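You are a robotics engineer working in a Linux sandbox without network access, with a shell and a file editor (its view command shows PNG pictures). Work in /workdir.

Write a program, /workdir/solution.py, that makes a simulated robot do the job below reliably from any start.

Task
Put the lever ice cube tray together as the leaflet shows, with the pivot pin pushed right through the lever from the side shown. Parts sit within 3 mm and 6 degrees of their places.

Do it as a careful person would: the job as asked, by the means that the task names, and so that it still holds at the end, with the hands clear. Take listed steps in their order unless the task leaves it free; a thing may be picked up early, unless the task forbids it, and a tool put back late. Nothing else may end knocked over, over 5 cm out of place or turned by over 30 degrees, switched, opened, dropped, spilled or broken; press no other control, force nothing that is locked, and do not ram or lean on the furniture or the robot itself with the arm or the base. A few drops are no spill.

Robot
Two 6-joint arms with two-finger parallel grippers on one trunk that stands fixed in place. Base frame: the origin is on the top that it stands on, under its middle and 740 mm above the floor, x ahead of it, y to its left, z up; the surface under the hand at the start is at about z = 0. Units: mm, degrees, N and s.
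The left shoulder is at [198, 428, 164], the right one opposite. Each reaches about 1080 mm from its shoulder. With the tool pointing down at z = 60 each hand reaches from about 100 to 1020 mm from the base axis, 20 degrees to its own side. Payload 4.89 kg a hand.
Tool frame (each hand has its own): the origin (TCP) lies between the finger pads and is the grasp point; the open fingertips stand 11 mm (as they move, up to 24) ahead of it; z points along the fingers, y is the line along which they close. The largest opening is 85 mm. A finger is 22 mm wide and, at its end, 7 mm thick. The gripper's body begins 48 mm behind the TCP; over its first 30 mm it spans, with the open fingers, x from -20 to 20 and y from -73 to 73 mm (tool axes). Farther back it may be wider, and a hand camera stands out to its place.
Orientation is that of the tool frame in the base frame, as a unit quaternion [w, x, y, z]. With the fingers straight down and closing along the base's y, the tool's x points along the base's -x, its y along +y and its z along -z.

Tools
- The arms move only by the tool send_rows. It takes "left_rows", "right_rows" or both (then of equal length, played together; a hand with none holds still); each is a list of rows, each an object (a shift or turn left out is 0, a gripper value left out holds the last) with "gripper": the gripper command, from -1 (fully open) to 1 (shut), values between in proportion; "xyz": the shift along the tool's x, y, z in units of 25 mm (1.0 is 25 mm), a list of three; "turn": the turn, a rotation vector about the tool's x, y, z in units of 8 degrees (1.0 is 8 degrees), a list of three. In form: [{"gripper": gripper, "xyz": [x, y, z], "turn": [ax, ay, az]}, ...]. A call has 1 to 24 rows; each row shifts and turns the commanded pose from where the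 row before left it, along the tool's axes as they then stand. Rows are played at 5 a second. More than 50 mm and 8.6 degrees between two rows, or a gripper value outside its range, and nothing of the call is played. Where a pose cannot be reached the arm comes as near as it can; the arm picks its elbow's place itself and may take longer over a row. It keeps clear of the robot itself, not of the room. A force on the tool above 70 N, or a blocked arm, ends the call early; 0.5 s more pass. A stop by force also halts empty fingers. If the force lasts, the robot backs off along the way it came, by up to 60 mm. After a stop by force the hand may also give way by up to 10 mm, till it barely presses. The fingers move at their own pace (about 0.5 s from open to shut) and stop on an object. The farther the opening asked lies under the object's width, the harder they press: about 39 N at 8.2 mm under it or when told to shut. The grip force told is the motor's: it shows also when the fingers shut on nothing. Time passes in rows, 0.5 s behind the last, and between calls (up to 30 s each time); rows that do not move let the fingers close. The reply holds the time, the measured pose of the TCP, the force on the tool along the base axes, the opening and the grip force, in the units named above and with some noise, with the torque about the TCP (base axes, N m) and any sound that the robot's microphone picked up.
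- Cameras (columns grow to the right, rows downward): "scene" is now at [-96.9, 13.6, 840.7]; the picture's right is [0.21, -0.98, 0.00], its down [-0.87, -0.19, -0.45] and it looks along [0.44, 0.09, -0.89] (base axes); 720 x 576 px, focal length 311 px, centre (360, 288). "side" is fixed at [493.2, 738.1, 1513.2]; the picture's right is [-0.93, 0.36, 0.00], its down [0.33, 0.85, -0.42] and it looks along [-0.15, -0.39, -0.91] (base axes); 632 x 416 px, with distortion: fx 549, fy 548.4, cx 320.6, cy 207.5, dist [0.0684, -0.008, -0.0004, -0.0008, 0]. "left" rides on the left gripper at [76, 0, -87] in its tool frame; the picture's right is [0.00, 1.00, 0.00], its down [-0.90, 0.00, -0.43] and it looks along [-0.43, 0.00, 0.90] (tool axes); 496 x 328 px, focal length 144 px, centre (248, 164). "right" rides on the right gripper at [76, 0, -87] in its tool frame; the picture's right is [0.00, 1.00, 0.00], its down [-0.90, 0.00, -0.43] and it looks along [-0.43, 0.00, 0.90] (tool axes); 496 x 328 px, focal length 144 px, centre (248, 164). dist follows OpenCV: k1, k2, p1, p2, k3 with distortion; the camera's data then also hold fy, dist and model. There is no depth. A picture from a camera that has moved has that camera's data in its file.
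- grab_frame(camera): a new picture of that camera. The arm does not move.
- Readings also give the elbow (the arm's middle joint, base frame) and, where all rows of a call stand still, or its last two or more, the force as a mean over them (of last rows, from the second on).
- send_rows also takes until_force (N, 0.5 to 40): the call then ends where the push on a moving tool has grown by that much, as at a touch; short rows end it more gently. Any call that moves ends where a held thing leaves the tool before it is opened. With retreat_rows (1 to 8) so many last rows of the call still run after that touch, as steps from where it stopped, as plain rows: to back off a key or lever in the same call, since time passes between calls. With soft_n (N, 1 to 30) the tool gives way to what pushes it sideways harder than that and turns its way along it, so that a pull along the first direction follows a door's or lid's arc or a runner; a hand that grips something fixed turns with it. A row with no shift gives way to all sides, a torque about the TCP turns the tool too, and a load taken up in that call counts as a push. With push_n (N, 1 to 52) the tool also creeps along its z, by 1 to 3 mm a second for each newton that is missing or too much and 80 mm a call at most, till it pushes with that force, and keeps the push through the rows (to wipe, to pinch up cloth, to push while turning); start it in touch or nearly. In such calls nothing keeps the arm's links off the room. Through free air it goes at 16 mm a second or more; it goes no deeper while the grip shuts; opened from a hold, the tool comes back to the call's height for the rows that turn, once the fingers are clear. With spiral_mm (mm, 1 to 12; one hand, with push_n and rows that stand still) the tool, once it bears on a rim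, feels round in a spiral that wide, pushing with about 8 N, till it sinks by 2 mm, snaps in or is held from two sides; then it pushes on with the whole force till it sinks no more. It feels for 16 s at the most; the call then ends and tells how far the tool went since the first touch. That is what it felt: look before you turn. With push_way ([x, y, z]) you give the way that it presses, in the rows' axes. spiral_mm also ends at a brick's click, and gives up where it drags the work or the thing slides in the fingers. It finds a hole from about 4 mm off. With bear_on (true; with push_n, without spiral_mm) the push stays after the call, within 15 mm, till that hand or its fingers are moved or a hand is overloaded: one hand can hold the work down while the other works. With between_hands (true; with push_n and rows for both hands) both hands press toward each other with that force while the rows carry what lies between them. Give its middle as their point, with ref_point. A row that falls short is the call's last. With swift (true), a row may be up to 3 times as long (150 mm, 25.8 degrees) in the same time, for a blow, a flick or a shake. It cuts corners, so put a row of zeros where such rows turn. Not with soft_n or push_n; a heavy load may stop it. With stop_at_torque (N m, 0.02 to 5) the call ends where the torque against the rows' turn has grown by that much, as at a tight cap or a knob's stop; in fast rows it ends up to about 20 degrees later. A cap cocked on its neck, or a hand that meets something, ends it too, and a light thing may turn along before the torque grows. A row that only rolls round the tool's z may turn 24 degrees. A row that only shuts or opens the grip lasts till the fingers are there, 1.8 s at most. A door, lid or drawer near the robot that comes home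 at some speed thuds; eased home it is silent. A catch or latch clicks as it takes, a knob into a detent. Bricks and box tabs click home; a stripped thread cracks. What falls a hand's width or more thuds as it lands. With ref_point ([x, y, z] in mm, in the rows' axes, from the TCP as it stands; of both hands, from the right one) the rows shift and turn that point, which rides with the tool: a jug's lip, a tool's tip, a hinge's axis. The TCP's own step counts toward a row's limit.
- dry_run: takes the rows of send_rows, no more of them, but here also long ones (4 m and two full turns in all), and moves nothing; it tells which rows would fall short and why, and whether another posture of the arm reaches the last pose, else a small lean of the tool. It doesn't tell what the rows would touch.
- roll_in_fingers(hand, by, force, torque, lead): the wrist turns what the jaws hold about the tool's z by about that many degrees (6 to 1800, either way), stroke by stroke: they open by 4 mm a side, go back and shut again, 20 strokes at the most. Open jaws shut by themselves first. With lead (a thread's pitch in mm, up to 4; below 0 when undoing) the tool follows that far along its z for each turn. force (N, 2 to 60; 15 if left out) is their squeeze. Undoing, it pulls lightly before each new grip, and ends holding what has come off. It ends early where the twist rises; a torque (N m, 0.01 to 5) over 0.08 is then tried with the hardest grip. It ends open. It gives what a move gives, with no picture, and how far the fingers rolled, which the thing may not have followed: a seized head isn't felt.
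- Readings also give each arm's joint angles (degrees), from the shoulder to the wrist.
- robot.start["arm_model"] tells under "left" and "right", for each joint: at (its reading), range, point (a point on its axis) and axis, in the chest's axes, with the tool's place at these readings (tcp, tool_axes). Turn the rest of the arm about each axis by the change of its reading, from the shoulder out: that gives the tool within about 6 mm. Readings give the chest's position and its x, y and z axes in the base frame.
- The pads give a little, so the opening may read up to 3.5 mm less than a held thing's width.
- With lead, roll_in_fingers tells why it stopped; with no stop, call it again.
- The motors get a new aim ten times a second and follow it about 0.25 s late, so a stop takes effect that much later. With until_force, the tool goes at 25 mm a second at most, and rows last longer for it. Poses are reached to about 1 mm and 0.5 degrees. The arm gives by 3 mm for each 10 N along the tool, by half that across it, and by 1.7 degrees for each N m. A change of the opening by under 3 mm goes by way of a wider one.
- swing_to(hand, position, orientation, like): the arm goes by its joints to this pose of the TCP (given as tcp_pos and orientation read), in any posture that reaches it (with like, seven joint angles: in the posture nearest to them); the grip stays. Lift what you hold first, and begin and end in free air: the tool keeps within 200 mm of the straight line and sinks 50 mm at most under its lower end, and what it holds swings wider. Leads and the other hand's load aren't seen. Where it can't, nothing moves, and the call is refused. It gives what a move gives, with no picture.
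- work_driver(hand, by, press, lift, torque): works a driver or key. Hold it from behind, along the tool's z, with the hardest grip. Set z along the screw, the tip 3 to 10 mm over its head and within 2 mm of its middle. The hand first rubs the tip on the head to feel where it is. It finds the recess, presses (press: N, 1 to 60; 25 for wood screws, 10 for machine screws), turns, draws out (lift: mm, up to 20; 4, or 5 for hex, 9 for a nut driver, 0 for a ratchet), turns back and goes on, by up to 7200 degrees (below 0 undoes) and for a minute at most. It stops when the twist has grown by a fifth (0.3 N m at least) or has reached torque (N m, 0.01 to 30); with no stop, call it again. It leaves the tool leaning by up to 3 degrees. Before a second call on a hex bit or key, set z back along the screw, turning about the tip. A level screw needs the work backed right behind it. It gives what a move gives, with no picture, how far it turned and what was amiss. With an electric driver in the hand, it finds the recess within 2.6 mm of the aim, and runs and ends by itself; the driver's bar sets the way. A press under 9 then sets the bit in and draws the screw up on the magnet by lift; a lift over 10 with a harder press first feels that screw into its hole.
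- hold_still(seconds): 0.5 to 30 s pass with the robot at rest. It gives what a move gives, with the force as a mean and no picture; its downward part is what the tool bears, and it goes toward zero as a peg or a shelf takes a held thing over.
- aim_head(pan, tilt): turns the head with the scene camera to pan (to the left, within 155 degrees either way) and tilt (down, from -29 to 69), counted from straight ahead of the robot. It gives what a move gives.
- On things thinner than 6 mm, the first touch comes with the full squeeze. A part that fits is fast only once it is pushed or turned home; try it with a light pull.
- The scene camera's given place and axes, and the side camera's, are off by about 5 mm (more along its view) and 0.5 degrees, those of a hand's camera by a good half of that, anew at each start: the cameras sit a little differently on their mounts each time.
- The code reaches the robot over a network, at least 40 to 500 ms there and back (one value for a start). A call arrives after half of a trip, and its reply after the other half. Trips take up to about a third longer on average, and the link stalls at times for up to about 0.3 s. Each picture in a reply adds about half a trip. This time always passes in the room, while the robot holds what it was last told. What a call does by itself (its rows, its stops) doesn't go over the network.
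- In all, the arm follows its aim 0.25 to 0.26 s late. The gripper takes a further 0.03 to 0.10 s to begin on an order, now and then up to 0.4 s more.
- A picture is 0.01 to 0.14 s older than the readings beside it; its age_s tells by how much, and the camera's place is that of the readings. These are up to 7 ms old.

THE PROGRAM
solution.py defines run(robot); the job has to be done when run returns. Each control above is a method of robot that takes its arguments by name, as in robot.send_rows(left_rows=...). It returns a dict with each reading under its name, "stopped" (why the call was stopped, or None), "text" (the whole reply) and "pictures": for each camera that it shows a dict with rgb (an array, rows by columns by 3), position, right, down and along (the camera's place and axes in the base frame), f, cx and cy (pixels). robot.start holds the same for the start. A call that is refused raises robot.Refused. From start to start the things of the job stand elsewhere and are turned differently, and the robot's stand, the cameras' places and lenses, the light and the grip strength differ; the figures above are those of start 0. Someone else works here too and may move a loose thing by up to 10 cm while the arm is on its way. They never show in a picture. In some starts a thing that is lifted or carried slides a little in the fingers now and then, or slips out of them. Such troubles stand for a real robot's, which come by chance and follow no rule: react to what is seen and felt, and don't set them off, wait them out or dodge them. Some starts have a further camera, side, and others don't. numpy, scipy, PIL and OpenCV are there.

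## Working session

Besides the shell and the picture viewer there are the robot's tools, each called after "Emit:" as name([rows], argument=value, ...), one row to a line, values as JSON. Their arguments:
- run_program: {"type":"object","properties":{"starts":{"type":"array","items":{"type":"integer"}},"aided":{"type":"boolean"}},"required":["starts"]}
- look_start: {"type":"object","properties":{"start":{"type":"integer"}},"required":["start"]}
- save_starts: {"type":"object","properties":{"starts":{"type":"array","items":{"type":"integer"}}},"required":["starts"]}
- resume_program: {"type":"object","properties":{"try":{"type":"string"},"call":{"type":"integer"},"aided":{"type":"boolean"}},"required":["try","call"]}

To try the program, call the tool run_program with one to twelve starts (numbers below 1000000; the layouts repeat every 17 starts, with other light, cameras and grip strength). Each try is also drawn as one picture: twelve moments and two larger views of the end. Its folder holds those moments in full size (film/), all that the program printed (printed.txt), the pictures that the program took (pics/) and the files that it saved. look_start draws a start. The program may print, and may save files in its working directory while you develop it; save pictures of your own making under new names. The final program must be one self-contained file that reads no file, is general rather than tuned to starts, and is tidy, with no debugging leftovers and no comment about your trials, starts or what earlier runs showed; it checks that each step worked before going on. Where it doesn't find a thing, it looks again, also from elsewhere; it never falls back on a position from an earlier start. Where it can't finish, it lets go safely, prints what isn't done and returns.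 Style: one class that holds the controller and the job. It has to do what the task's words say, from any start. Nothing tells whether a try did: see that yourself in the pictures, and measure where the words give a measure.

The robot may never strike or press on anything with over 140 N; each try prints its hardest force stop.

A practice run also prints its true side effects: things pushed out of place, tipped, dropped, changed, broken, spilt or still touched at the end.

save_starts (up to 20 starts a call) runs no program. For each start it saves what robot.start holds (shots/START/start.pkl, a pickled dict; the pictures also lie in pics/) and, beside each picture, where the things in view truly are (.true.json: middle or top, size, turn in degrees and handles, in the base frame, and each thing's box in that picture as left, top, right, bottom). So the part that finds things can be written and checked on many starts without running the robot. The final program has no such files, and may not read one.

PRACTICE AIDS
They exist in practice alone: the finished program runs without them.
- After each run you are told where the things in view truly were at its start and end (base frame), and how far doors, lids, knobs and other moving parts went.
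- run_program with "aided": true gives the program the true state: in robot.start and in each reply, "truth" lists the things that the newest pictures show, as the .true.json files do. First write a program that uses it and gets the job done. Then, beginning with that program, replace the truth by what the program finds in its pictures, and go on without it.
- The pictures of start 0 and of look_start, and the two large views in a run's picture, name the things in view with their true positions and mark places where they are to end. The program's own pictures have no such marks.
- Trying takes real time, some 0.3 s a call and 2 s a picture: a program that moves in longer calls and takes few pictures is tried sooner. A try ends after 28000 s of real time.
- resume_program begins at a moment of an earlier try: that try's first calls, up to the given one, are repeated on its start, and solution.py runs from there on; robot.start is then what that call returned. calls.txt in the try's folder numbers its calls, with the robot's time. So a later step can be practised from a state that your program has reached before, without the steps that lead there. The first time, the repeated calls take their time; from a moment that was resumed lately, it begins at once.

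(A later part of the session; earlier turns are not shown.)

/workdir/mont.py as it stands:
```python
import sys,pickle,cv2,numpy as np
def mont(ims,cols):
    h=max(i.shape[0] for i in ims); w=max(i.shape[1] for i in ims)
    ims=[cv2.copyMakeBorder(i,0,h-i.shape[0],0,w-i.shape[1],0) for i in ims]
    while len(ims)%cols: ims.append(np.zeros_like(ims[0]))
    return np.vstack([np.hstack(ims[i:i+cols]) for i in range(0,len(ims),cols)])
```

```bash
cd /workdir && sed -n 1,330p src/d_job.py
```

```text
    # ------------------------------------------------------------------ finding things

    @staticmethod
    def facing(pose, before):
        """The pose of a thing whose ends are alike, end for end as it was before."""
        return pose @ frame(yaw=180) if abs(wrap(heading(pose) - heading(before))) > 90 else pose

    def note(self, name, pose):
        """Keeps a thing's pose; a stand and the plate in its slot go together."""
        if name in self.known and name in ("pan", *STANDS.values()):
            pose = self.facing(pose, self.known[name])
        self.known[name] = pose
        for part, perch in self.perch.items():
            if name == STANDS[part]:
                self.known[part] = pose @ perch
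            elif name == part and pose[2, 3] < STAND_FLOOR + 5:
                self.known[STANDS[part]] = pose @ inverse(perch)

    def seek(self, names, hands=HANDS):
        """Searches the table from above, from ever more places; gives the things that didn't show."""
        views, scores = [], {}
        for spots in OVERVIEWS:
            for hand in hands:
                self.park(OTHER[hand])
                for x, y, yaw in spots:
                    spot = frame(x, SIDE[hand] * y, 330, -SIDE[hand] * yaw) @ DOWN
                    if self.go(hand, spot, None if self.load[hand] else 85):
                        views.append(self.look(hand))
            for name in names:
                pose, scores[name] = self.search(name, views)
                if scores[name] > 0.6 * FOUND[name]:
                    self.note(name, pose)
            if all(scores[name] > FOUND[name] for name in names):
                break
        return [name for name in names if scores[name] <= 0.6 * FOUND[name]]

    def require(self, names, hands=HANDS):
        for name in self.seek(names, hands):
            raise RuntimeError(f"the {name} is nowhere to be seen")

    def places(self, name):
        """Supposes, each time it is asked, the next place where a part may be."""
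        stand = STANDS.get(name)
        while True:
            if name == "divider":
                offset = (inverse(self.known[stand]) @ self.known["pan"])[0, 3]
                for slot in sorted(STAND_SLOTS, key=lambda x: abs(x - offset)):
                    self.perch[name] = frame(slot, 0, STAND_FLOOR, 90)
                    self.note(stand, self.known[stand])
                    yield
                self.contents[stand].clear()
            else:
                yield
            if stand:
                fallen = "fallen " + name
                self.known[name] = self.known[stand] @ RESTING[fallen] @ inverse(OUTLINE)
                yield
                if not self.seek([fallen]):
                    self.known[name] = self.known.pop(fallen) @ inverse(OUTLINE)
                    yield
                self.known.pop(fallen, None)
            self.require([stand or name])

    def viewpoint(self, hand, name, turn, higher=0, outward=0):
        """The tool pose that puts the camera over a thing, with both of its ends in view."""
        x0, x1, _, _, _, top = EXTENT[name]
        half = (x1 - x0) / 2
        place = apply(self.known[name], [x0 + half, 0, top + max(150, 1.65 * half) + higher])
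        offset = place[:2] - self.base[hand][:2]
        place[:2] += outward * offset / np.linalg.norm(offset)
        ahead = 0.4 * half if turn % 180 == 0 else 0
        return frame(*place, heading(self.known[name]) + turn) @ DOWN @ frame(ahead) @ frame(*-CAMERA[:3, 3])

    def inspect(self, hand, name, yaw):
        """Takes a close picture of a thing, with the hand turned as nearly to yaw as it can be."""
        turns = sorted((0, 90, 180, 270), key=lambda turn: abs(wrap(heading(self.known[name]) + turn - yaw)))
        loaded = self.load[hand]
        for higher, outward in ((0, 0), (50, 0), (50, 60), (120, 0), (120, 120)):
            for turn in turns:
                if loaded and not self.holds(hand):
                    return None
                if self.go(hand, self.viewpoint(hand, name, turn, higher, outward), None if loaded else 85):
                    return self.look(hand)
        return None

    def recognise(self, name, view):
        """Finds a thing in a close picture, at or near the place where it was; None if it isn't there."""
        anchor = STANDS.get(name, name)
        rough, score = self.search(anchor, [view], self.known[anchor])
        guesses = [self.known[name]]
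        if score < 0.7 * FOUND[anchor]:
            if name in ("rail", "lever", "pin"):
                return None
        elif name in STANDS:
            if gap(rough, self.known[anchor])[0] > 30:
                self.note(anchor, rough)
            guesses = [self.known[name], self.facing(rough, self.known[anchor]) @ self.perch[name]]
        elif name == "pin":
            guesses = [rough @ frame(-8, yaw=yaw) @ frame(8) for yaw in range(0, 360, 30)]
        elif name == "rail":
            guesses = [rough, at_height(0, rough)]
        else:
            guesses = [rough] + guesses * (name == "pan")
        if name in ("spine", "lever"):
            guesses += [guess @ frame(yaw=180) for guess in guesses]
        if name in STANDS:
            guesses = [at_height(z, guess) for z in (STAND_FLOOR, EXTENT[anchor][5]) for guess in guesses]
        pose, share = self.align(name, guesses, [view], *LEEWAY[name])
        if view.hand not in self.calibrated:
            share = self.fit(name, pose, [view], (4, 4, 6, 0, 0, 3))[1]
        if name == "pin" and share <= FITTED[name]:
            self.tip_over(view.hand, apply(rough, [-8, 0, 28]))
        return pose if share > FITTED[name] else None

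    def tip_over(self, hand, place):
        """Sweeps the fingertips through a place, to lay down a pin that stands on its knob."""
        for turn in (0, 180, 90, 270):
            tips = frame(*place, heading(self.tool(hand)) + turn) @ DOWN @ frame(z=-self.tip_reach(0))
            start, end = tips @ frame(y=-30), tips @ frame(y=15)
            if next(self.clearance(hand, [end], 0)) > 8 and self.go(hand, start, 0, [[end]]):
                self.shift(hand, end, 4, until_force=5)
                self.rise(hand, 60)
                return

    def locate(self, hand, name, yaw):
        """Measures where a thing is now. False if it isn't near its last place, None if there is no view."""
        if self.has_fallen(name):
            return self.locate_fallen(hand, name)
        for _ in range(3):
            before = self.known[name]
            view = self.inspect(hand, name, yaw)
            if view is None:
                return None
            pose = self.recognise(name, view)
            if pose is not None:
                self.note(name, pose)
            if np.linalg.norm((self.known[name] - before)[:2, 3]) < 20:
                return pose is not None
        return False

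    def has_fallen(self, name):
        return self.known[name][2, 2] < 0.8

    def locate_fallen(self, hand, name):
        """Measures a fallen plate from several sides, since it may rest aslant on something."""
        fallen, guess = "fallen " + name, self.known[name] @ OUTLINE
        guess = frame(*guess[:2, 3], 0, heading(guess)) @ RESTING[fallen]
        for _ in range(3):
            self.known[fallen] = guess
            view = self.inspect(hand, fallen, heading(self.tool(hand)))
            before = self.known.pop(fallen)
            if view is None:
                return None
            guess, score = self.search(fallen, [view], before)
            if score < 0.7 * FOUND[fallen]:
                return False
            if gap(guess, before)[0] < 25:
                break
        views, middle = [view], self.tool(hand)
        for x, y in ((0, 60), (0, -60), (45, 0)):
            if self.go(hand, middle @ frame(x, y)):
                views.append(self.look(hand))
        pose, share = self.fit_outline(fallen, guess, views)
        if share > FITTED[fallen]:
            self.known[name] = pose @ inverse(OUTLINE)
        return share > FITTED[fallen]

    def fit_outline(self, fallen, guess, views):
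        """Fits a fallen plate either way round and either side up; one that lies level is set on its support."""
        flips = (0, 180) if fallen == "fallen spine" else (0,)
        starts = [up(z, guess) @ frame(yaw=yaw, pitch=flip, roll=tilt)
                  for yaw, flip, tilt, z in product((0, 180), flips, (0, 25, -25), (-7, 6))]
        fits = sorted((self.fit(fallen, start, views, (6, 6, 8, 15, 8, 5), 6.0) for start in starts),
                      key=lambda found: -found[1])
        pose, share = self.fit(fallen, fits[0][0], views, (6, 6, 8, 15, 8, 5), 3.0)
        for support in (0, EXTENT[STANDS[fallen.split()[1]]][5]):
            if abs(pose[2, 2]) > 0.997 and abs(pose[2, 3] - support - 2) < 4:
                level = frame(*pose[:2, 3], support + 1.3, heading(pose), 0 if pose[2, 2] > 0 else 180)
                pose = self.fit(fallen, level, views, reach=2.0)[0]
        return pose, share

    def locate_pan(self, hand, yaw):
        loaded = self.load[hand]
        for _ in range(3):
            if self.locate(hand, "pan", yaw) or loaded and not self.holds(hand):
                return
            self.require(["pan"], [hand])
        raise RuntimeError("the pan can't be measured")

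    def use(self, hand):
        """Gives the work area to one hand; at first its camera's mount is measured on the pan."""
        self.park(OTHER[hand])
        for _ in range(3):
            if hand in self.calibrated:
                return
            self.locate_pan(hand, heading(self.tool(hand)))
            views = [self.look(hand)]
            now = round(wrap(heading(self.tool(hand)) - heading(self.known["pan"])) / 90) * 90
            for turn, higher in ((90, 0), (180, 0), (-90, 0), (0, 70)):
                if any(self.go(hand, self.viewpoint(hand, "pan", now + turn, higher + extra), 85) for extra in (0, 50)):
                    views.append(self.look(hand))
            pose, share = self.fit("pan", self.known["pan"], views, (6, 6, 0, 0, 0, 4), 7.0, calibrate=True)
            if share > 0.7:
                self.note("pan", pose)
                self.calibrated.add(hand)
            else:
                self.mount[hand] = CAMERA
        if hand not in self.calibrated:
            raise RuntimeError(f"the {hand} hand's camera can't be measured")

    # ------------------------------------------------------------------ picking and placing

    def holds(self, hand):
        load = self.load[hand]
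        if load and self.width(hand) < max(1.2, load.width - 6):
            self.load[hand] = None
        return self.load[hand] is not None

    def in_tray(self, pose):
        place = (inverse(self.known["pan"]) @ pose)[:3, 3]
        return abs(place[0]) < 125 and abs(place[1]) < 45

    def grips(self, name, handling, pose):
        """Yields the tool poses that may hold a part, in its frame, each with its awkwardness."""
        back = frame(z=-self.tip_reach(handling.width))
        if pose[2, 2] < 0.8:
            side = np.sign(pose[2, 1])
            for slant, flip in product((45, 38, 52, 30, 110, 125), (0, 180)):
                corner = frame(handling.places[0], -1.3 * side, handling.tips, 90 * side, slant)
                yield corner @ frame(11 if slant < 90 else -11, yaw=flip) @ DOWN @ back, 8 * abs(slant - 45)
            return
        for lean, place, flip in product((0, 10, -10, 20, -20, 30, -30, 40, -40), handling.places, (0, 180)):
            tips = max(handling.tips, 1.0 - pose[2, 3]) + 11 * abs(np.sin(np.radians(lean)))
            cost = 15 * abs(lean) + 4 * abs(abs(place) - abs(handling.places[0]))
            yield frame(place, 0, tips, 0, lean) @ frame(yaw=flip) @ DOWN @ back, cost

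    def plans(self, hand, name, handling, seat, pose=None):
        """Yields the ways in which a hand can take a part to a seat in the tray's frame, the handiest first."""
        pose, pan, options = self.known[name] if pose is None else pose, self.known["pan"], []
        final = self.in_tray(pan @ seat)
        if pose[2, 2] < 0.8:
            handling = FALLEN[name]
            if final and abs(pose[2, 1]) < 0.9999:
                return
        seats = [seat, seat @ frame(yaw=180)] if final and name in ("divider", "rail") else [seat]
        for (grip, cost), seat in product(self.grips(name, handling, pose), seats):
            stations = pose @ grip, pan @ seat @ grip, self.tool(hand)
            arms = [self.posture(hand, at) for at in stations]
            overhangs = final and name == "pin" and grip[0, 2] < -0.1
            if not overhangs and all(arm and arm.room > 8 and at[2, 2] < -0.48 for arm, at in zip(arms[:2], stations)):
                rolls = [arm.roll if arm else 0 for arm in arms]
                cost += 0.5 * abs(rolls[1] - rolls[0]) + 0.2 * abs(rolls[2] - rolls[0])
                options.append(SimpleNamespace(hand=hand, name=name, grip=grip, seat=seat, origin=pose, cost=cost,
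                                               **handling._asdict()))
        under = (STANDS.get(name), "rail rest", "pan" if self.in_tray(pose) else None)
        dead_ends = 0
        for needed, plan in product((2.5, -6), sorted(options, key=lambda option: option.cost)):
            grasp, seated = pose @ plan.grip, pan @ plan.seat @ plan.grip
            openings = [plan.width + play for play in (24, 14, 8) if needed < min(
                self.clearance(hand, [grasp, up(30, grasp)], plan.width + play, None, (name,), under))]
            if not openings or next(self.clearance(hand, [seated], plan.width + 8, None, (name,),
                                                   ("pan",) if final else ())) < 4:
                continue
            lifted = up(plan.lift, grasp)
            carry = next(self.clear_routes(hand, lifted, self.over_seat(plan), plan.width, plan), None)
            if carry:
                plan.opening, plan.legs = openings[0], ([grasp], [lifted], carry, [seated])
                yield plan
            else:
                dead_ends += 1
                if dead_ends == 4:
                    return

    def over_seat(self, plan, offset=np.eye(4)):
        """The tool pose that holds a part over its seat, clear of the tray."""
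        return up(self.tray_height + 20 - plan.seat[2, 3], self.known["pan"] @ plan.seat @ offset @ plan.grip)

    def take(self, name, handling, seat):
        """Finds a part and lifts it; gives the plan for it, or None if it wasn't found or held."""
        first = {hand: next(self.plans(hand, name, handling, seat), None) for hand in HANDS}

        def effort(hand):
            distance = sum(np.linalg.norm(self.known[name][:2, 3] - at[:2])
                           for at in (self.base[hand], 0.5 * (self.tool(hand)[:3, 3] + self.base[hand])))
            return distance / 2 + (first[hand].cost if first[hand] else 600)

        hands = sorted(HANDS, key=effort)
        for hand in hands:
            self.use(hand)
            yaw = heading(self.known[name] @ first[hand].grip if first[hand] else self.tool(hand))
            found = self.in_tray(self.known[name]) or self.locate(hand, name, yaw)
            if found is False:
                next(self.leads[name])
                return None
            plan = found and self.reach_for(self.plans(hand, name, handling, seat))
            if plan:
                return plan if self.pick(plan) else None
        if name in STANDS and not self.has_fallen(name):
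            if name == "spine":
                self.known["pan"] = self.known["pan"] @ frame(yaw=180)
            self.require([STANDS[name]])
        elif not any(self.lay_aside(hand, name, handling, seat) for hand in hands):
            next(self.leads[name])
        return None

    def reach_for(self, plans):
        """Brings the open hand over a part by the first plan that the arm can follow, and gives that plan."""
        for plan in islice(plans, 14):
            grasp = plan.origin @ plan.grip
            top = max(apply(plan.origin, lattice(EXTENT[plan.name], 999))[:, 2].max(),
                      self.tray_height * self.in_tray(plan.origin))
            for height in (40, 80):
                hover = up(top + height - grasp[2, 3], grasp)
                if self.go(plan.hand, hover, plan.opening, plan.legs):
                    self.settle(plan.hand, hover)
                    return plan
        return None

    def free_spots(self, name, handling, seat):
        """Yields clear places on the table from which a hand could take a part to its seat, the nearest first."""
        now = self.known[name]
        rest = frame(z=1.3, roll=90 * np.sign(now[2, 1])) if self.has_fallen(name) else np.eye(4)
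        yaw = np.degrees(np.arctan2(now[1, 0], now[0, 0]))
        places = [(x, y, turn) for x, y, _ in lattice((180, 540, -480, 480, 0, 0), 60) for turn in range(-135, 181, 45)]
        places.sort(key=lambda place: np.linalg.norm(place[:2] - now[:2, 3]) + abs(place[2]))
        solids = self.obstacles((name,))
        for x, y, turn in places:
            spot = frame(x, y, 0, yaw + turn) @ rest
            points = apply(spot, lattice(EXTENT[name], 20))
```

```bash
cd /workdir && sed -n 330,600p src/d_job.py; cat src/z_debug.py src/z_final.py build.sh
```

```text
            points = apply(spot, lattice(EXTENT[name], 20))
            if all(box_distance(apply(to_box, points), box).min() > 35 for _, to_box, box in solids):
                if any(next(self.plans(hand, name, handling, seat, spot), None) for hand in HANDS):
                    yield spot

    def lay_aside(self, hand, name, handling, seat):
        """Moves a part that can't go straight to its seat to a better place on the table."""
        self.use(hand)
        if self.in_tray(self.known[name]) or self.locate(hand, name, heading(self.tool(hand))):
            for spot in islice(self.free_spots(name, handling, seat), 8):
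                plan = self.reach_for(self.plans(hand, name, handling, inverse(self.known["pan"]) @ spot))
                if plan:
                    if self.pick(plan):
                        plan.origin = spot
                        self.put_back(plan)
                    return True
        return False

    def pick(self, plan):
        """Goes down on a part, shuts the fingers and lifts it; tells whether it is held."""
        hand, grasp, hover = plan.hand, plan.origin @ plan.grip, self.tool(plan.hand)
        self.shift(hand, up(-3 * self.has_fallen(plan.name), grasp), 5, until_force=8)
        if (self.tool(hand) - grasp)[2, 3] < 4 + 6 * self.has_fallen(plan.name):
            self.set_opening(hand, 0)
            error = (inverse(grasp) @ self.tool(hand))[:3, 3]
            plan.grip = plan.grip @ frame(error[0], 0, error[2])
            self.load[hand] = plan
            if self.holds(hand) and self.width(hand) < plan.width + 2.5:
                self.rise(hand, plan.lift)
                if self.holds(hand):
                    return True
            self.load[hand] = None
            self.set_opening(hand, plan.opening)
        self.shift(hand, up(max(0, (hover - self.tool(hand))[2, 3]), self.tool(hand)))
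        return False

    def slide(self, hand, distances):
        """Moves a hand gently along the tray, through some distances from where it is."""
        start, ahead = self.tool(hand), self.known["pan"][:3, 0]
        for distance in distances:
            self.shift(hand, frame(*distance * ahead) @ start, 1.5, until_force=8)

    def release(self, plan):
        self.set_opening(plan.hand, plan.width + 8)
        self.load[plan.hand] = None
        self.rise(plan.hand, self.tray_height + 40 - self.tool(plan.hand)[2, 3])

    def put_back(self, plan):
        """Sets a held part down where it was taken, or else where the hand is."""
        hand = plan.hand
        grasp = plan.origin @ plan.grip
        self.known[plan.name] = plan.origin
        if any(self.go(hand, up(height, grasp)) for height in (plan.lift, plan.lift + 40)):
            self.settle(hand, up(plan.lift, grasp))
        if self.holds(hand):
            depth = (self.tool(hand) - grasp)[2, 3] + 3
            self.shift(hand, up(-depth, self.tool(hand)), 4, until_force=6)
            self.release(plan)

    def approach(self, plan, offset):
        """Measures the pan and brings the held part over its seat."""
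        hand = plan.hand
        self.locate_pan(hand, heading(self.over_seat(plan)))
        seated = self.known["pan"] @ plan.seat @ plan.grip
        return self.holds(hand) and self.go(hand, self.over_seat(plan, offset), then=[[seated]])

    def lower_in(self, plan):
        """Lowers the held part into its seat; where it stands proud, tries a little to one side."""
        hand = plan.hand
        for attempt, (along, across) in enumerate(LEVER_NUDGES if plan.name == "lever" else NUDGES):
            if not self.approach(plan, frame(along, across)):
                return False
            aim = self.known["pan"] @ plan.seat @ frame(along, across) @ plan.grip
            self.shift(hand, up(plan.entry + 18, aim), 10)
            self.settle(hand, up(plan.entry + 18, aim))
            self.shift(hand, up(-5, aim), 4, until_force=8)
            proud = (self.tool(hand) - aim)[2, 3]
            if not self.holds(hand):
                return True
            if -3.5 < proud < (plan.proud if attempt < 2 else 14.5):
                if plan.name == "lever":
                    self.rise(hand, 1)
                    self.slide(hand, (3.5 - along, 1.5 - along))
                return True
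            self.rise(hand, (self.over_seat(plan) - self.tool(hand))[2, 3])
        return False

    def pivot_place(self, hand):
        pose, _ = self.align("pan", [self.known["pan"]], [self.look(hand)], aside=12, turn=5)
        return apply(pose, [PIVOT_X, 0, 0])

    def push_in(self, plan):
        """Pushes the held pin through the lever. A pin that misses shoves the light tray along."""
        hand = plan.hand
        for attempt, (across, height) in enumerate(PIN_NUDGES):
            if attempt:
                sag = self.touch_down(hand, [self.known["pan"] @ KNOB_ON_LEVER @ plan.grip])
                plan.grip = up(np.clip(sag, 0, 8), plan.grip)
            if not self.approach(plan, frame(-32, across)):
                return False

            def at(depth):
                return self.known["pan"] @ plan.seat @ frame(depth, across, height) @ plan.grip

            if not self.shift(hand, at(-32), 5, until_force=6):
                self.settle(hand, at(-32))
                before = self.pivot_place(hand)
                if not any(self.shift(hand, at(depth), 2, until_force=6)
                           or np.linalg.norm(self.pivot_place(hand) - before) > 2.2 for depth in (-16, -7)):
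                    self.shift(hand, at(0), 1.5, until_force=6)
                    return True
                self.shift(hand, at(-34), 4)
            self.rise(hand, 40)
        return False

    def touch_down(self, hand, targets):
        """Lowers the shut hand toward the first pose that it can reach; gives how far above it it stops."""
        for target in targets:
            hover = up(self.tray_height + 36 - target[2, 3], target)
            if self.go(hand, hover, 0, [[target]]):
                self.settle(hand, hover)
                self.shift(hand, up(-7, target), 4, until_force=5)
                height = (self.tool(hand) - target)[2, 3]
                self.rise(hand, (hover - self.tool(hand))[2, 3])
                return height
        return 0.0

    def feel(self, hand, spot):
        """Presses the fingertips on a spot; gives how far above it they stop."""
        turns = sorted((0, 180), key=lambda turn: abs(wrap(heading(spot) + turn - heading(self.tool(hand)))))
        tips = DOWN @ frame(z=-self.tip_reach(0))
        return self.touch_down(hand, [spot @ frame(0, 0, 11 * abs(np.sin(np.radians(lean))), turn, lean) @ tips
                                      for lean, turn in product((0, 15, -15, 30, -30), turns)])

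    def offset_in_tray(self, hand, name, seat):
        """Looks at a part in the tray; gives its pose relative to its seat, or None if it isn't there."""
        self.known[name] = self.known["pan"] @ seat
        view = self.inspect(hand, name, heading(self.tool(hand)))
        if view is None:
            return np.eye(4)
        pan, share = self.align("pan", [self.known["pan"]], [view])
        if share > FITTED["pan"]:
            self.known["pan"] = pan
        pose, share = self.align(name, [self.known["pan"] @ seat], [view], 9, 7, 12 if name == "pin" else 4)
        if share < 0.8 * FITTED[name]:
            return None
        self.known[name] = pose
        return inverse(self.known["pan"] @ seat) @ pose

    def seated(self, plan):
        """Checks a part that was let go, by touch and by sight; if it is amiss, notes where it lies."""
        hand, name, seat = plan.hand, plan.name, plan.seat
        if name == "pin":
            return self.pin_home(plan)

        def touch():
            return [self.feel(hand, self.known["pan"] @ seat @ frame(*spot)) for spot in TOUCHES[name]]

        heights = touch()
        if name == "spine" and heights[0] < -4 and heights[1] > 20:
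            self.known["pan"] = self.known["pan"] @ frame(yaw=180)
            heights = touch()
        if min(heights) < -4 and self.offset_in_tray(hand, name, seat) is not None:
            heights = touch()
        if min(heights) < -4:
            self.known[name] = plan.origin
            return False
        self.known[name] = up(np.mean(heights), self.known["pan"] @ seat)
        return max(heights) < 2.2

    def pin_home(self, plan):
        """Looks at the pin's knob and pushes it on with the shut fingers while it stands off."""
        hand = plan.hand
        for _ in range(3):
            offset = self.offset_in_tray(hand, "pin", plan.seat)
            if offset is None:
                self.known["pin"] = plan.origin
                return False
            if offset[0, 3] > -2:
                return True
            behind, home = (self.known["pan"] @ plan.seat @ frame(depth, 0, 2) @ plan.grip
                            for depth in (offset[0, 3] - 17, -10.7))
            if self.go(hand, up(35, behind), 0) and not self.shift(hand, behind, 4, until_force=5):
                self.shift(hand, home, 2, until_force=6)
                self.shift(hand, behind, 4)
            self.rise(hand, 35)
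        return False

    def install(self, name, seat, handling=None):
        """Takes a part and puts it in its seat, anew until it is found to sit there.

        A part that sits badly twice goes back to where it came from, to be measured again.
        """
        next(self.leads[name])
        home, retries = self.known[name], 0
        for _ in range(16):
            plan = self.take(name, handling or HANDLING[name], seat)
            if plan is None:
                continue
            retries = retries + 1 if self.in_tray(plan.origin) else 0
            if retries:
                plan.origin = home
            elif not self.has_fallen(name):
                home = plan.origin
            if retries < 2 and (self.push_in(plan) if name == "pin" else self.lower_in(plan)):
                self.contents["pan"].add(ABOVE_RIM[name])
                self.tray_height = max(self.tray_height, ABOVE_RIM[name][5])
                self.release(plan)
                if self.seated(plan):
                    del self.known[name]
                    return
            elif self.holds(plan.hand):
                self.put_back(plan)
        raise RuntimeError(f"the {name} doesn't go into its place")

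    # ------------------------------------------------------------------ the job

    def survey(self):
        for hand in HANDS:
            self.rise(hand, max(0, 340 - self.tool(hand)[2, 3]))
        self.require(["leaflet", "pan", "spine stand", "divider stand", "rail", "lever", "pin"])
        self.known["rail rest"] = at_height(0, self.known["rail"])

    def fit_spine(self):
        """The post goes to that end of the pan where a hand has the most room for the pin."""
        def room(pan):
            poses = [pan @ frame(PIVOT_X, -39, 75, yaw) @ DOWN for yaw in (90, -90)]
            rooms = [list(self.clearance(hand, poses, 25, skip=("pan", "spine", "rail", "lever", "pin")))
                     for hand in HANDS]
            return np.clip(rooms, 0, 60).sum() + 0.1 * apply(pan, [PIVOT_X, 0, 0]) @ [1, -1, 0]

        self.known["pan"] = max(self.known["pan"], self.known["pan"] @ frame(yaw=180), key=room)
        self.install("spine", frame(z=FLOOR))
        del self.perch["spine"]

    def fit_dividers(self):
        for slot in SLOTS:
            self.install("divider", frame(slot, 0, FLOOR, -90), BESIDE_POST if slot == SLOTS[-1] else None)
        del self.perch["divider"]

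    def fit_rail(self):
        self.install("rail", frame(z=36))

    def fit_lever(self):
        self.install("lever", frame(15.5, 0, 47))

    def fit_pin(self):
        self.install("pin", frame(PIVOT_X + 0.5, -7, 50.5, 90))

    def withdraw(self):
        for hand in HANDS:
            try:
                if self.holds(hand):
                    self.put_back(self.load[hand])
                self.park(hand)
            except (RuntimeError, self.robot.Refused) as trouble:
                print(trouble)

    def run(self):
        steps = {"survey": self.survey, "spine": self.fit_spine, "dividers": self.fit_dividers,
                 "link rail": self.fit_rail, "lever": self.fit_lever, "pivot pin": self.fit_pin}
        try:
            for name in list(steps):
                steps[name]()
                del steps[name]
            print("The tray is assembled.")
        except (RuntimeError, self.robot.Refused) as trouble:
            print(f"Not done: {', '.join(steps)} ({trouble}).")
        self.withdraw()


DROPS = {'spine': [0.6], 'divider': [0.4, 0.3, 0.3, 0.3, 0.3, 0.3], 'rail': [1], 'lever': [1], 'pin': [1]}

def run(robot):
    import pickle, sys, functools, traceback, time
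    np.set_printoptions(precision=1, suppress=True, linewidth=200)
    NAMES = {'ice cube pan': 'pan', 'slotted spine': 'spine', 'link rail': 'rail', 'pivot pin': 'pin'}
    job = TrayJob(robot)
    snaps, log, stack, last = [], [], [], {'truth': None}
    out = sys.stdout
    sys.stdout = open('log.txt', 'w')

    def true_pose(t):
        n = NAMES.get(t['name'], t['name']); x, y, _ = t['centre']; T = frame(x, y, t['foot_top_z'][0], t['yaw'])
        if n == 'divider': T = T @ frame(yaw=90)
        if n == 'pin': T = T @ frame(yaw=90) @ frame(-4)
        if n == 'leaflet': T = T @ frame(yaw=90) @ frame(-96) @ frame(yaw=180, pitch=65)
        return n, T

    def versus(name, P):
        C = [(true_pose(t)[1], t) for t in last['truth'] or [] if true_pose(t)[0] == name]
        if not C or P is None: return ''
        T, t = min(C, key=lambda c: np.linalg.norm((c[0] - P)[:2, 3])); d = inverse(T) @ P
        return f"err {d[:3, 3]} {wrap(heading(P) - heading(T), 360 if name in ('spine', 'lever', 'pin') else 180):.1f} tilt {t['tilt']}"

    def say(*a): print(f"{job.state['t']:4.0f}", ' ' * len(stack), *a, flush=True)

    def wrapper(name, report):
        inner = getattr(job, name)

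        def outer(*a, **k):
            stack.append(name)
            try: r = inner(*a, **k)
            finally: stack.pop()
            text = report(r, *a, **k)
            if text: say(name, text)
            return r
        setattr(job, name, outer)

    plain = job.call

    def call(control, **k):
        r = plain(control, **k)
        if r.get('truth') is not None and control == 'grab_frame': last['truth'] = r['truth']
        log.append(dict(control=control, args=k, tag='/'.join(stack), reply={a: b for a, b in r.items() if a != 'pictures'}))
        if control == 'grab_frame':
            h = k['camera']; L = job.load[h]
            snaps.append(dict(tag='/'.join(stack), hand=h, pic=r['pictures'][h], tool=job.tool(h), width=job.width(h), t=job.state['t'],
                              truth=r.get('truth'), mount=job.mount[h], known=dict(job.known), load=L and (L.name, L.grip)))
            if L and r.get('truth'):
                E = job.tool(h) @ inverse(L.grip); x = EXTENT[L.name]
                c = apply(E, [(x[0] + x[1]) / 2, 0, x[5] / 2])
                C = [t for t in r['truth'] if true_pose(t)[0] == L.name]
                if C:
                    t = min(C, key=lambda t: np.linalg.norm(t['centre'] - c)); d = (t['centre'] - c) @ E[:3, :3]
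                    if np.abs(d).max() > 1.5: say('INHAND', L.name, d, 'tilt', t['tilt'])
        elif (r['stopped'] and 'changed' not in r['stopped']) or r.get('sound'):
            say('STOP', '/'.join(stack), r['stopped'], r.get('sound'))
        return r
    job.call = call

    rng = np.random.default_rng(int(robot.start['pictures']['scene']['rgb'].sum()))
    CHANCE = DROPS
    chances = {n: list(c) for n, c in CHANCE.items()}
    real_pick = job.pick

    def pick(plan):
        ok = real_pick(plan)
        c = chances.get(plan.name)
        if ok and c and rng.random() < c.pop(0):
            h = plan.hand
            d = rng.normal(size=2) * rng.choice([1, 3, 8]); turn = rng.normal(size=2) * 2
            job.shift(h, frame(*d, rng.uniform(-12, 10)) @ job.tool(h) @ frame(yaw=turn[0], roll=turn[1]))
            job.load[h] = None
            job.set_opening(h, plan.opening)
            r = job.call('send_rows', **{h + '_rows': [{}] * 5})
            say('TESTDROP', plan.name, d, [(t['centre'], t['yaw'], t['tilt']) for t in r.get('truth') or [] if true_pose(t)[0] == plan.name and (t['tilt'] > 4 or plan.name != 'divider')])
            return False
        return ok
    job.pick = pick

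    def placed(r, plan):
        text = f'{plan.name} {r}'
        return text

    def inhand(r, plan):
        s = job.state; h = plan.hand
        d = inverse(job.known['pan'] @ plan.seat @ plan.grip) @ job.tool(h)
        return f"{plan.name} {r} off {d[:3, 3]} F {np.array(s[h + '_ft_force']) @ job.tool(h)[:3, :3]} w {job.width(h)}"

    wrapper('search', lambda r, n, v, near=None: f'{n} {r[1]:.2f} {versus(n, r[0])}' if near is None or r[1] < FOUND[n] else '')
    wrapper('align', lambda r, n, *a, **k: f'{n} {r[1]:.2f} {versus(n, r[0])} #{len(snaps) - 1}')
    wrapper('fit', lambda r, n, *a, **k: f'cal {r[1]:.2f} {len(a[1])} {versus(n, r[0])}' if k.get('calibrate') else '')
    wrapper('go', lambda r, h, T, *a, **k: '' if r else f'FAIL {h} {T[:3, 3]} {heading(T):.0f}')
    wrapper('locate', lambda r, h, n, y: '' if r else f'{n} {r}')
    wrapper('seek', lambda r, n, *a: str(n))
    wrapper('pick', lambda r, p: f'{p.hand} {p.name} {r} grip {p.grip[:3, 3]} x {p.grip[:3, 0]} w {job.width(p.hand)}')
    wrapper('approach', lambda r, p, o: f'{r} {o[:2, 3]}' if not r or o[:2, 3].any() else '')
    wrapper('lower_in', inhand); wrapper('push_in', inhand)
    wrapper('pivot_place', lambda r, h: str(r))
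    wrapper('touch_down', lambda r, *a: f'{r:.1f}')
    wrapper('offset_in_tray', lambda r, h, n, s: f'{n} {None if r is None else (r[:2, 3], round(heading(r), 1))}')
    wrapper('seated', placed); wrapper('put_back', placed)
    wrapper('lay_aside', lambda r, h, n, *a: f'{h} {n} {r} {job.known[n][:3, 3]}')
    wrapper('locate_fallen', lambda r, h, n: f'{n} {r} {job.known[n][:3, 3]} x {job.known[n][:3, 0] * 10} z {job.known[n][:3, 2] * 10} ' + str([(t['centre'], t['yaw'], t['tilt']) for t in last['truth'] or [] if true_pose(t)[0] == n and t['tilt'] > 10]))
    wrapper('fit_outline', lambda r, *a: f'{r[1]:.2f} #{len(snaps) - 1}')
    for n in ('inspect', 'park', 'use', 'release', 'take', 'settle'): wrapper(n, lambda *a, **k: '')
    try:
        job.run()
    except Exception:
        print(traceback.format_exc())
    finally:
        r = robot.grab_frame(camera='scene')
        T = {true_pose(t)[0]: t for t in r.get('truth') or []}
        if 'pan' in T:
            P = job.known['pan']; c = np.array(T['pan']['centre'])
            say('END', [(n, ((t['centre'] - c) @ P[:3, :3]).round(1).tolist(), round(wrap(t['yaw'] - T['pan']['yaw'], 180)), t['tilt']) for n, t in T.items() if n in ('spine', 'rail', 'lever', 'pin')])
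        say('cpu', time.process_time())
        pickle.dump(snaps, open('snaps.pkl', 'wb')); pickle.dump(log, open('log.pkl', 'wb'))
        sys.stdout.close(); sys.stdout = out
        print([l for l in open('log.txt') if l.startswith(('The tray', 'Not done', 'Traceback'))])


def run(robot):
    TrayJob(robot).run()
#!/bin/sh
cd /workdir; ( cat src/a_head.py; echo; echo; cat src/b_motion.py src/c_vision.py; echo; cat src/d_job.py src/z_$1.py ) | cat -s > /tmp/sol.py
python - <<'P'
import re
s=open('/tmp/sol.py').read()
s=re.sub(r'\n\n(def |class |# The robot\.)',r'\n\n\n\1',s)
open('/workdir/solution.py','w').write(s)
P
python -m py_compile solution.py && wc -l solution.py
```

```bash
cd /workdir && awk '$1>=340' runs/018_start1/log.txt | cut -c1-230 | head -120
```

```text
 340   touch_down 0.1
 340  seated divider True
 352    align divider 0.95 err [-0.3  0.2  0.3] 0.6 tilt 0 #29
 366    TESTDROP divider [-4.4  3.2] [([245.0, 374.0, 18.0], -105.0, 90)]
 366   pick left divider False grip [-4.7  0.  52.9] x [ 1.  -0.   0.2] w 26.7
 375    align divider 0.57 err [ 17.2  28.  -11.7] -12.1 tilt 90 #30
 375   locate divider False
 394    align divider 0.95 err [0.6 0.2 0.3] 0.6 tilt 0 #31
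 405   pick left divider True grip [-3.2 -0.  53. ] x [ 1.  -0.   0.2] w 2.2
 411     align pan 0.84 err [-0.3  0.1  0. ] -0.2 tilt 0 #32
 420  lower_in divider True off [ 1.6 -0.4 -2.7] F [-0.   0.  -0.6] w 2.2
 430   touch_down -0.1
 430  seated divider True
 432       STOP take/locate/locate_fallen/inspect/go stopped in row 8 (left hand): the arm was blocked (arm near the robot's body); the commanded pose is now the measured one None
 434      go FAIL left [207.8 292.8  78.7] -117
 434      go FAIL left [166.5 379.   78.7] 153
 447     fit_outline 0.84 #37
 447    locate_fallen divider True [260.3 391.5  18.3] x [-7.7  6.3  0. ] z [-6.3 -7.7  0. ] [([245.0, 373.0, 18.0], -107.0, 90)]
 452      go FAIL right [294.7 342.8  78.7] -39
 452      go FAIL right [201.9 319.9  78.7] -129
 452      go FAIL right [298.5 438.3  78.7] 51
 452      go FAIL right [205.7 415.4  78.7] 141
 452      go FAIL right [294.7 342.8 128.7] -39
 452      go FAIL right [201.9 319.9 128.7] -129
 452      go FAIL right [298.5 438.3 128.7] 51
 452      go FAIL right [205.7 415.4 128.7] 141
 452      go FAIL right [308.6 401.2 128.7] -39
 452      go FAIL right [215.8 378.3 128.7] -129
 452      go FAIL right [312.4 496.7 128.7] 51
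 452      go FAIL right [219.6 473.8 128.7] 141
 452      go FAIL right [294.7 342.8 198.7] -39
 452      go FAIL right [201.9 319.9 198.7] -129
 452      go FAIL right [298.5 438.3 198.7] 51
 452      go FAIL right [205.7 415.4 198.7] 141
 452      go FAIL right [322.4 459.6 198.7] -39
 452      go FAIL right [229.7 436.7 198.7] -129
 452      go FAIL right [326.3 555.  198.7] 51
 452      go FAIL right [233.5 532.2 198.7] 141
 452    locate_fallen divider None [260.3 391.5  18.3] x [-7.7  6.3  0. ] z [-6.3 -7.7  0. ] [([245.0, 373.0, 18.0], -107.0, 90)]
 452   locate divider None
 456      go FAIL left [251.9 477.9  77.1] 51
 458      go FAIL left [270.2 405.2  77.1] 51
 458      fit_outline 0.90 #39
 458     locate_fallen divider True [259.9 392.6  18.3] x [-7.7  6.3  0. ] z [-6.3 -7.7  0. ] [([245.0, 373.0, 18.0], -107.0, 90)]
 458    go FAIL left [233.3 360.   59.6] -129
 458    go FAIL left [233.3 360.   99.6] -129
 458    go FAIL left [237.7 365.3  59.6] 51
 458    go FAIL left [237.7 365.3  99.6] 51
 458    go FAIL left [233.3 360.   59.6] -129
 458    go FAIL left [233.3 360.   99.6] -129
 458    go FAIL left [237.7 365.3  59.6] 51
 458    go FAIL left [237.7 365.3  99.6] 51
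 458    go FAIL left [233.3 360.   59.6] -129
 458    go FAIL left [233.3 360.   99.6] -129
 458    go FAIL left [237.7 365.3  59.6] 51
 458    go FAIL left [237.7 365.3  99.6] 51
 458    go FAIL left [233.3 360.   59.6] -129
 458    go FAIL left [233.3 360.   99.6] -129
 458    go FAIL left [237.7 365.3  59.6] 51
 458    go FAIL left [237.7 365.3  99.6] 51
 458    go FAIL left [233.3 360.   59.6] -129
 458    go FAIL left [233.3 360.   99.6] -129
 458    go FAIL left [237.7 365.3  59.6] 51
 458    go FAIL left [237.7 365.3  99.6] 51
 458    go FAIL left [233.3 360.   59.6] -129
 458    go FAIL left [233.3 360.   99.6] -129
 458    go FAIL left [237.7 365.3  59.6] 51
 458    go FAIL left [237.7 365.3  99.6] 51
 458    go FAIL left [233.3 360.   59.6] -129
 458    go FAIL left [233.3 360.   99.6] -129
 458    go FAIL left [237.7 365.3  59.6] 51
 458    go FAIL left [237.7 365.3  99.6] 51
 458    go FAIL left [233.3 360.   59.6] -129
 458    go FAIL left [233.3 360.   99.6] -129
 458    go FAIL left [237.7 365.3  59.6] 51
 458    go FAIL left [237.7 365.3  99.6] 51
 458    go FAIL left [233.3 360.   59.6] -129
 458    go FAIL left [233.3 360.   99.6] -129
 458    go FAIL left [237.7 365.3  59.6] 51
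 458    go FAIL left [237.7 365.3  99.6] 51
 458    go FAIL left [233.3 360.   59.6] -129
 458    go FAIL left [233.3 360.   99.6] -129
 458    go FAIL left [237.7 365.3  59.6] 51
 458    go FAIL left [237.7 365.3  99.6] 51
 458    go FAIL left [233.3 360.   59.6] -129
 458    go FAIL left [233.3 360.   99.6] -129
 458    go FAIL left [237.7 365.3  59.6] 51
 458    go FAIL left [237.7 365.3  99.6] 51
 458    go FAIL left [233.3 360.   59.6] -129
 458    go FAIL left [233.3 360.   99.6] -129
 458    go FAIL left [237.7 365.3  59.6] 51
 458    go FAIL left [237.7 365.3  99.6] 51
 458    go FAIL left [233.3 360.   59.6] -129
 458    go FAIL left [233.3 360.   99.6] -129
 458    go FAIL left [237.7 365.3  59.6] 51
 458    go FAIL left [237.7 365.3  99.6] 51
 458    go FAIL left [233.3 360.   59.6] -129
 458    go FAIL left [233.3 360.   99.6] -129
 458    go FAIL left [237.7 365.3  59.6] 51
 458    go FAIL left [237.7 365.3  99.6] 51
 458   lay_aside left divider False [259.9 392.6  18.3]
 526       go FAIL right [294.3 343.9  78.7] -39
 526       go FAIL right [201.5 321.   78.7] -129
 526       go FAIL right [298.1 439.4  78.7] 51
 526       go FAIL right [205.4 416.5  78.7] 141
 526       go FAIL right [294.3 343.9 128.7] -39
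 526       go FAIL right [201.5 321.  128.7] -129
 526       go FAIL right [298.1 439.4 128.7] 51
 526       go FAIL right [205.4 416.5 128.7] 141
 526       go FAIL right [308.1 402.3 128.7] -39
 526       go FAIL right [215.4 379.4 128.7] -129
 526       go FAIL right [312.  497.7 128.7] 51
 526       go FAIL right [219.2 474.9 128.7] 141
 526       go FAIL right [294.3 343.9 198.7] -39
 526       go FAIL right [201.5 321.  198.7] -129
 526       go FAIL right [298.1 439.4 198.7] 51
 526       go FAIL right [205.4 416.5 198.7] 141
 526       go FAIL right [322.  460.6 198.7] -39
 526       go FAIL right [229.2 437.8 198.7] -129
 526       go FAIL right [325.8 556.1 198.7] 51
```

```bash
cd /workdir && awk '$1>=740' runs/018_start12/log.txt | cut -c1-230 | head -120
```

```text
 747   pick left lever True grip [-3.8  0.  26.5] x [-1.  0. -0.] w 22.0
 751     search pan 0.56 err [-57.4  -0.8   0. ] -0.0 tilt 0
 751     align pan 0.86 err [-0.8 -0.3  0. ] 0.6 tilt 0 #69
 752   approach True [-2.  -0.4]
 762  lower_in lever True off [-1.5  1.2 -1. ] F [-0.8  0.4  0.5] w 22.0
 772   touch_down -0.0
 772  seated lever True
 776    align pin 0.84 err [0.2 0.4 0. ] -0.5 tilt 90 #70
 787    TESTDROP pin [ 1.3 -0.2] [([287.0, 16.0, 20.0], 68.0, 139)]
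 787   pick left pin False grip [-14.2   0.   25.2] x [-1.  0. -0.] w 39.4
 789    align pin 0.59 err [ 3.3 -3.   2. ] 21.5 tilt 139 #71
 790    align pin 0.60 err [ 2.5 -0.5  2. ] 40.6 tilt 139 #72
 798   pick left pin True grip [-15.9  -0.   24.6] x [ 1. -0. -0.] w 14.7
 805      INHAND pin [-2.3  0.3 12.8] tilt 140
 805     align pan 0.89 err [-0.9 -0.4  0. ] 0.5 tilt 0 #73
 807   approach True [-32.   0.]
 810    INHAND pin [-2.9  0.2 13. ] tilt 140
 810    align pan 0.66 err [-0.6 -0.2  0. ] 0.8 tilt 0 #74
 810   pivot_place [ 225.1 -103.8    0. ]
 813    INHAND pin [-3.4  0.6 13.1] tilt 140
 813    align pan 0.72 err [-0.6 -0.2  0. ] 0.7 tilt 0 #75
 813   pivot_place [ 225.  -103.8    0. ]
 815    INHAND pin [-2.8  0.2 12.8] tilt 140
 815    align pan 0.69 err [-0.5 -0.3  0. ] 0.7 tilt 0 #76
 815   pivot_place [ 224.9 -104.     0. ]
 817  push_in pin True off [ 0.2 -0.8 -0.4] F [-0.9 -0.   0. ] w 14.7
 820    align pan 0.82 err [-1.1 -0.3  0. ] 0.0 tilt 0 #77
 820    align pin 0.56 err [26.1  3.9 48.5] 17.9 tilt 119 #77
 820   offset_in_tray pin (array([-2.4,  0.9]), np.float64(-5.1))
 829    align pan 0.88 err [-1.  -0.1  0. ] 0.0 tilt 0 #78
 829    align pin 0.48 err [29.   5.1 48.5] 18.9 tilt 119 #78
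 829   offset_in_tray pin (array([0.4, 0.9]), np.float64(-4.2))
 829  seated pin True
The tray is assembled.
 838  END [('spine', [0.0, 1.0, 16.0], 0, 2), ('rail', [1.0, -0.0, 23.0], 0, 0), ('lever', [15.1, 1.5, 38.0], 0, 0), ('pin', [100.9, -31.6, 2.0], -23, 119)]
 838  cpu 84.335173464
```

```bash
cd /workdir && awk '$1>=459' runs/018_start1/log.txt | grep -v "go FAIL" | cut -c1-230 | head -80; cat show.py; cat calls.py
```

```text
 526     locate_fallen divider None [259.9 392.6  18.3] x [-7.7  6.3  0. ] z [-6.3 -7.7  0. ] [([245.0, 373.0, 18.0], -107.0, 90)]
 526    locate divider None
 526   lay_aside right divider False [259.9 392.6  18.3]
 551    search fallen divider 0.57 
 551   seek ['fallen divider']
 566     fit_outline 0.90 #45
 566    locate_fallen divider True [260.1 392.2  18.3] x [-7.7  6.3  0. ] z [-6.3 -7.7  0. ] [([245.0, 373.0, 18.0], -107.0, 90)]
 572    locate_fallen divider None [260.1 392.2  18.3] x [-7.7  6.3  0. ] z [-6.3 -7.7  0. ] [([245.0, 373.0, 18.0], -107.0, 90)]
 572   locate divider None
 577      fit_outline 0.92 #47
 577     locate_fallen divider True [260.2 392.5  18.3] x [-7.7  6.3  0. ] z [-6.3 -7.7  0. ] [([245.0, 373.0, 18.0], -107.0, 90)]
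 577   lay_aside left divider False [260.2 392.5  18.3]
 647     locate_fallen divider None [260.2 392.5  18.3] x [-7.7  6.3  0. ] z [-6.3 -7.7  0. ] [([245.0, 373.0, 18.0], -107.0, 90)]
 647    locate divider None
 647   lay_aside right divider False [260.2 392.5  18.3]
 672    search divider stand 0.64 
 672   seek ['divider stand']
 686    align divider 0.59 err [ -22.7 -134.1  -11.7] -10.3 tilt 90 #52
 686   locate divider False
 688    align divider 0.57 err [-12.1 -93.  -11.7] -10.4 tilt 90 #53
 688   locate divider False
 691    align divider 0.58 err [ -3.  -51.7 -11.7] -10.3 tilt 90 #54
 691   locate divider False
 694    align divider 0.34 err [ -9.   -8.9 -11.7] -12.7 tilt 90 #55
 694   locate divider False
 712    align divider 0.58 err [ 16.3  30.  -11.7] -10.4 tilt 90 #56
 712   locate divider False
 729    align divider 0.58 err [ 18.4  71.9 -11.7] -10.3 tilt 90 #57
 729   locate divider False
 738     fit_outline 0.83 #61
 738    locate_fallen divider True [260.1 391.6  18.3] x [-7.7  6.3  0. ] z [-6.3 -7.7  0. ] [([245.0, 373.0, 18.0], -107.0, 90)]
 745    locate_fallen divider None [260.1 391.6  18.3] x [-7.7  6.3  0. ] z [-6.3 -7.7  0. ] [([245.0, 373.0, 18.0], -107.0, 90)]
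 745   locate divider None
 750      fit_outline 0.86 #63
 750     locate_fallen divider True [260.1 392.4  18.3] x [-7.7  6.3  0. ] z [-6.3 -7.7  0. ] [([245.0, 373.0, 18.0], -107.0, 90)]
 750   lay_aside left divider False [260.1 392.4  18.3]
 820     locate_fallen divider None [260.1 392.4  18.3] x [-7.7  6.3  0. ] z [-6.3 -7.7  0. ] [([245.0, 373.0, 18.0], -107.0, 90)]
 820    locate divider None
 820   lay_aside right divider False [260.1 392.4  18.3]
 846    search fallen divider 0.57 
 846   seek ['fallen divider']
 860     fit_outline 0.89 #69
 860    locate_fallen divider True [260.3 392.4  18.3] x [-7.7  6.3  0. ] z [-6.3 -7.7  0. ] [([245.0, 373.0, 18.0], -107.0, 90)]
 866    locate_fallen divider None [260.3 392.4  18.3] x [-7.7  6.3  0. ] z [-6.3 -7.7  0. ] [([245.0, 373.0, 18.0], -107.0, 90)]
 866   locate divider None
 872      fit_outline 0.90 #71
 872     locate_fallen divider True [260.2 392.4  18.3] x [-7.7  6.3  0. ] z [-6.3 -7.7  0. ] [([245.0, 373.0, 18.0], -107.0, 90)]
 872   lay_aside left divider False [260.2 392.4  18.3]
 940     locate_fallen divider None [260.2 392.4  18.3] x [-7.7  6.3  0. ] z [-6.3 -7.7  0. ] [([245.0, 373.0, 18.0], -107.0, 90)]
 940    locate divider None
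 940   lay_aside right divider False [260.2 392.4  18.3]
 965    search divider stand 0.63 
 965   seek ['divider stand']
 979    align divider 0.57 err [ -19.3 -134.3  -11.7] -10.6 tilt 90 #76
 979   locate divider False
 982    align divider 0.57 err [-12.3 -92.9 -11.7] -10.2 tilt 90 #77
 982   locate divider False
 984    align divider 0.59 err [ -4.  -52.2 -11.7] -10.2 tilt 90 #78
 984   locate divider False
 987    align divider 0.30 err [  5.4 -11.5 -11.7] -12.2 tilt 90 #79
 987   locate divider False
1005    align divider 0.58 err [ 15.8  29.6 -11.7] -10.2 tilt 90 #80
1005   locate divider False
1022    align divider 0.59 err [ 19.   72.3 -11.7] -10.3 tilt 90 #81
1022   locate divider False
Not done: dividers, link rail, lever, pivot pin (the divider doesn't go into its place).
1026  END [('spine', [-0.7, -0.7, 16.0], 0, 0), ('rail', [-234.5, 115.8, -1.0], -28, 0), ('lever', [-112.7, 217.5, -9.0], 3, 0), ('pin', [-167.5, -145.3, -12.0], -28, 90)]
1026  cpu 231.353056913
import sys,pickle,cv2,numpy as np
from mont import mont
S=pickle.load(open(sys.argv[1]+'/snaps.pkl','rb'))
idx=[int(a) for a in sys.argv[3:]] or range(len(S))
ims=[]
for i in idx:
    s=S[i]; im=s['pic']['rgb'][...,::-1].copy()
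    cv2.putText(im,f"{i} {s['hand'][0]} {s['tag']}",(4,14),0,.5,(0,255,255)); ims.append(im)
cv2.imwrite('v/a.png',mont(ims,int(sys.argv[2])))
print(len(S))
import pickle,sys,numpy as np
np.set_printoptions(precision=1,suppress=True,linewidth=200)
L=pickle.load(open(f'runs/{sys.argv[1]}/log.pkl','rb'))
t0,t1=float(sys.argv[2]),float(sys.argv[3])
for i,c in enumerate(L):
    r=c['reply']
    if 't' in r and t0<=r['t']<=t1:
        a=c['args']; h='left' if 'left_rows' in a or a.get('camera')=='left' or a.get('hand')=='left' else 'right'
        n=len(a.get(h+'_rows',[]))
        print(i,f"{r['t']:.1f}",c['tag'].split('/')[-2:],c['control'][:4],h[0],n,np.array(r[h+'_tcp_pos']),'F',np.array(r[h+'_ft_force']),'w',r[h+'_width'],(r['stopped'] or '')[:70])
```

```bash
cd /workdir && python show.py runs/018_start12 3 70 71 72 73 77 78
```

```text
79
```

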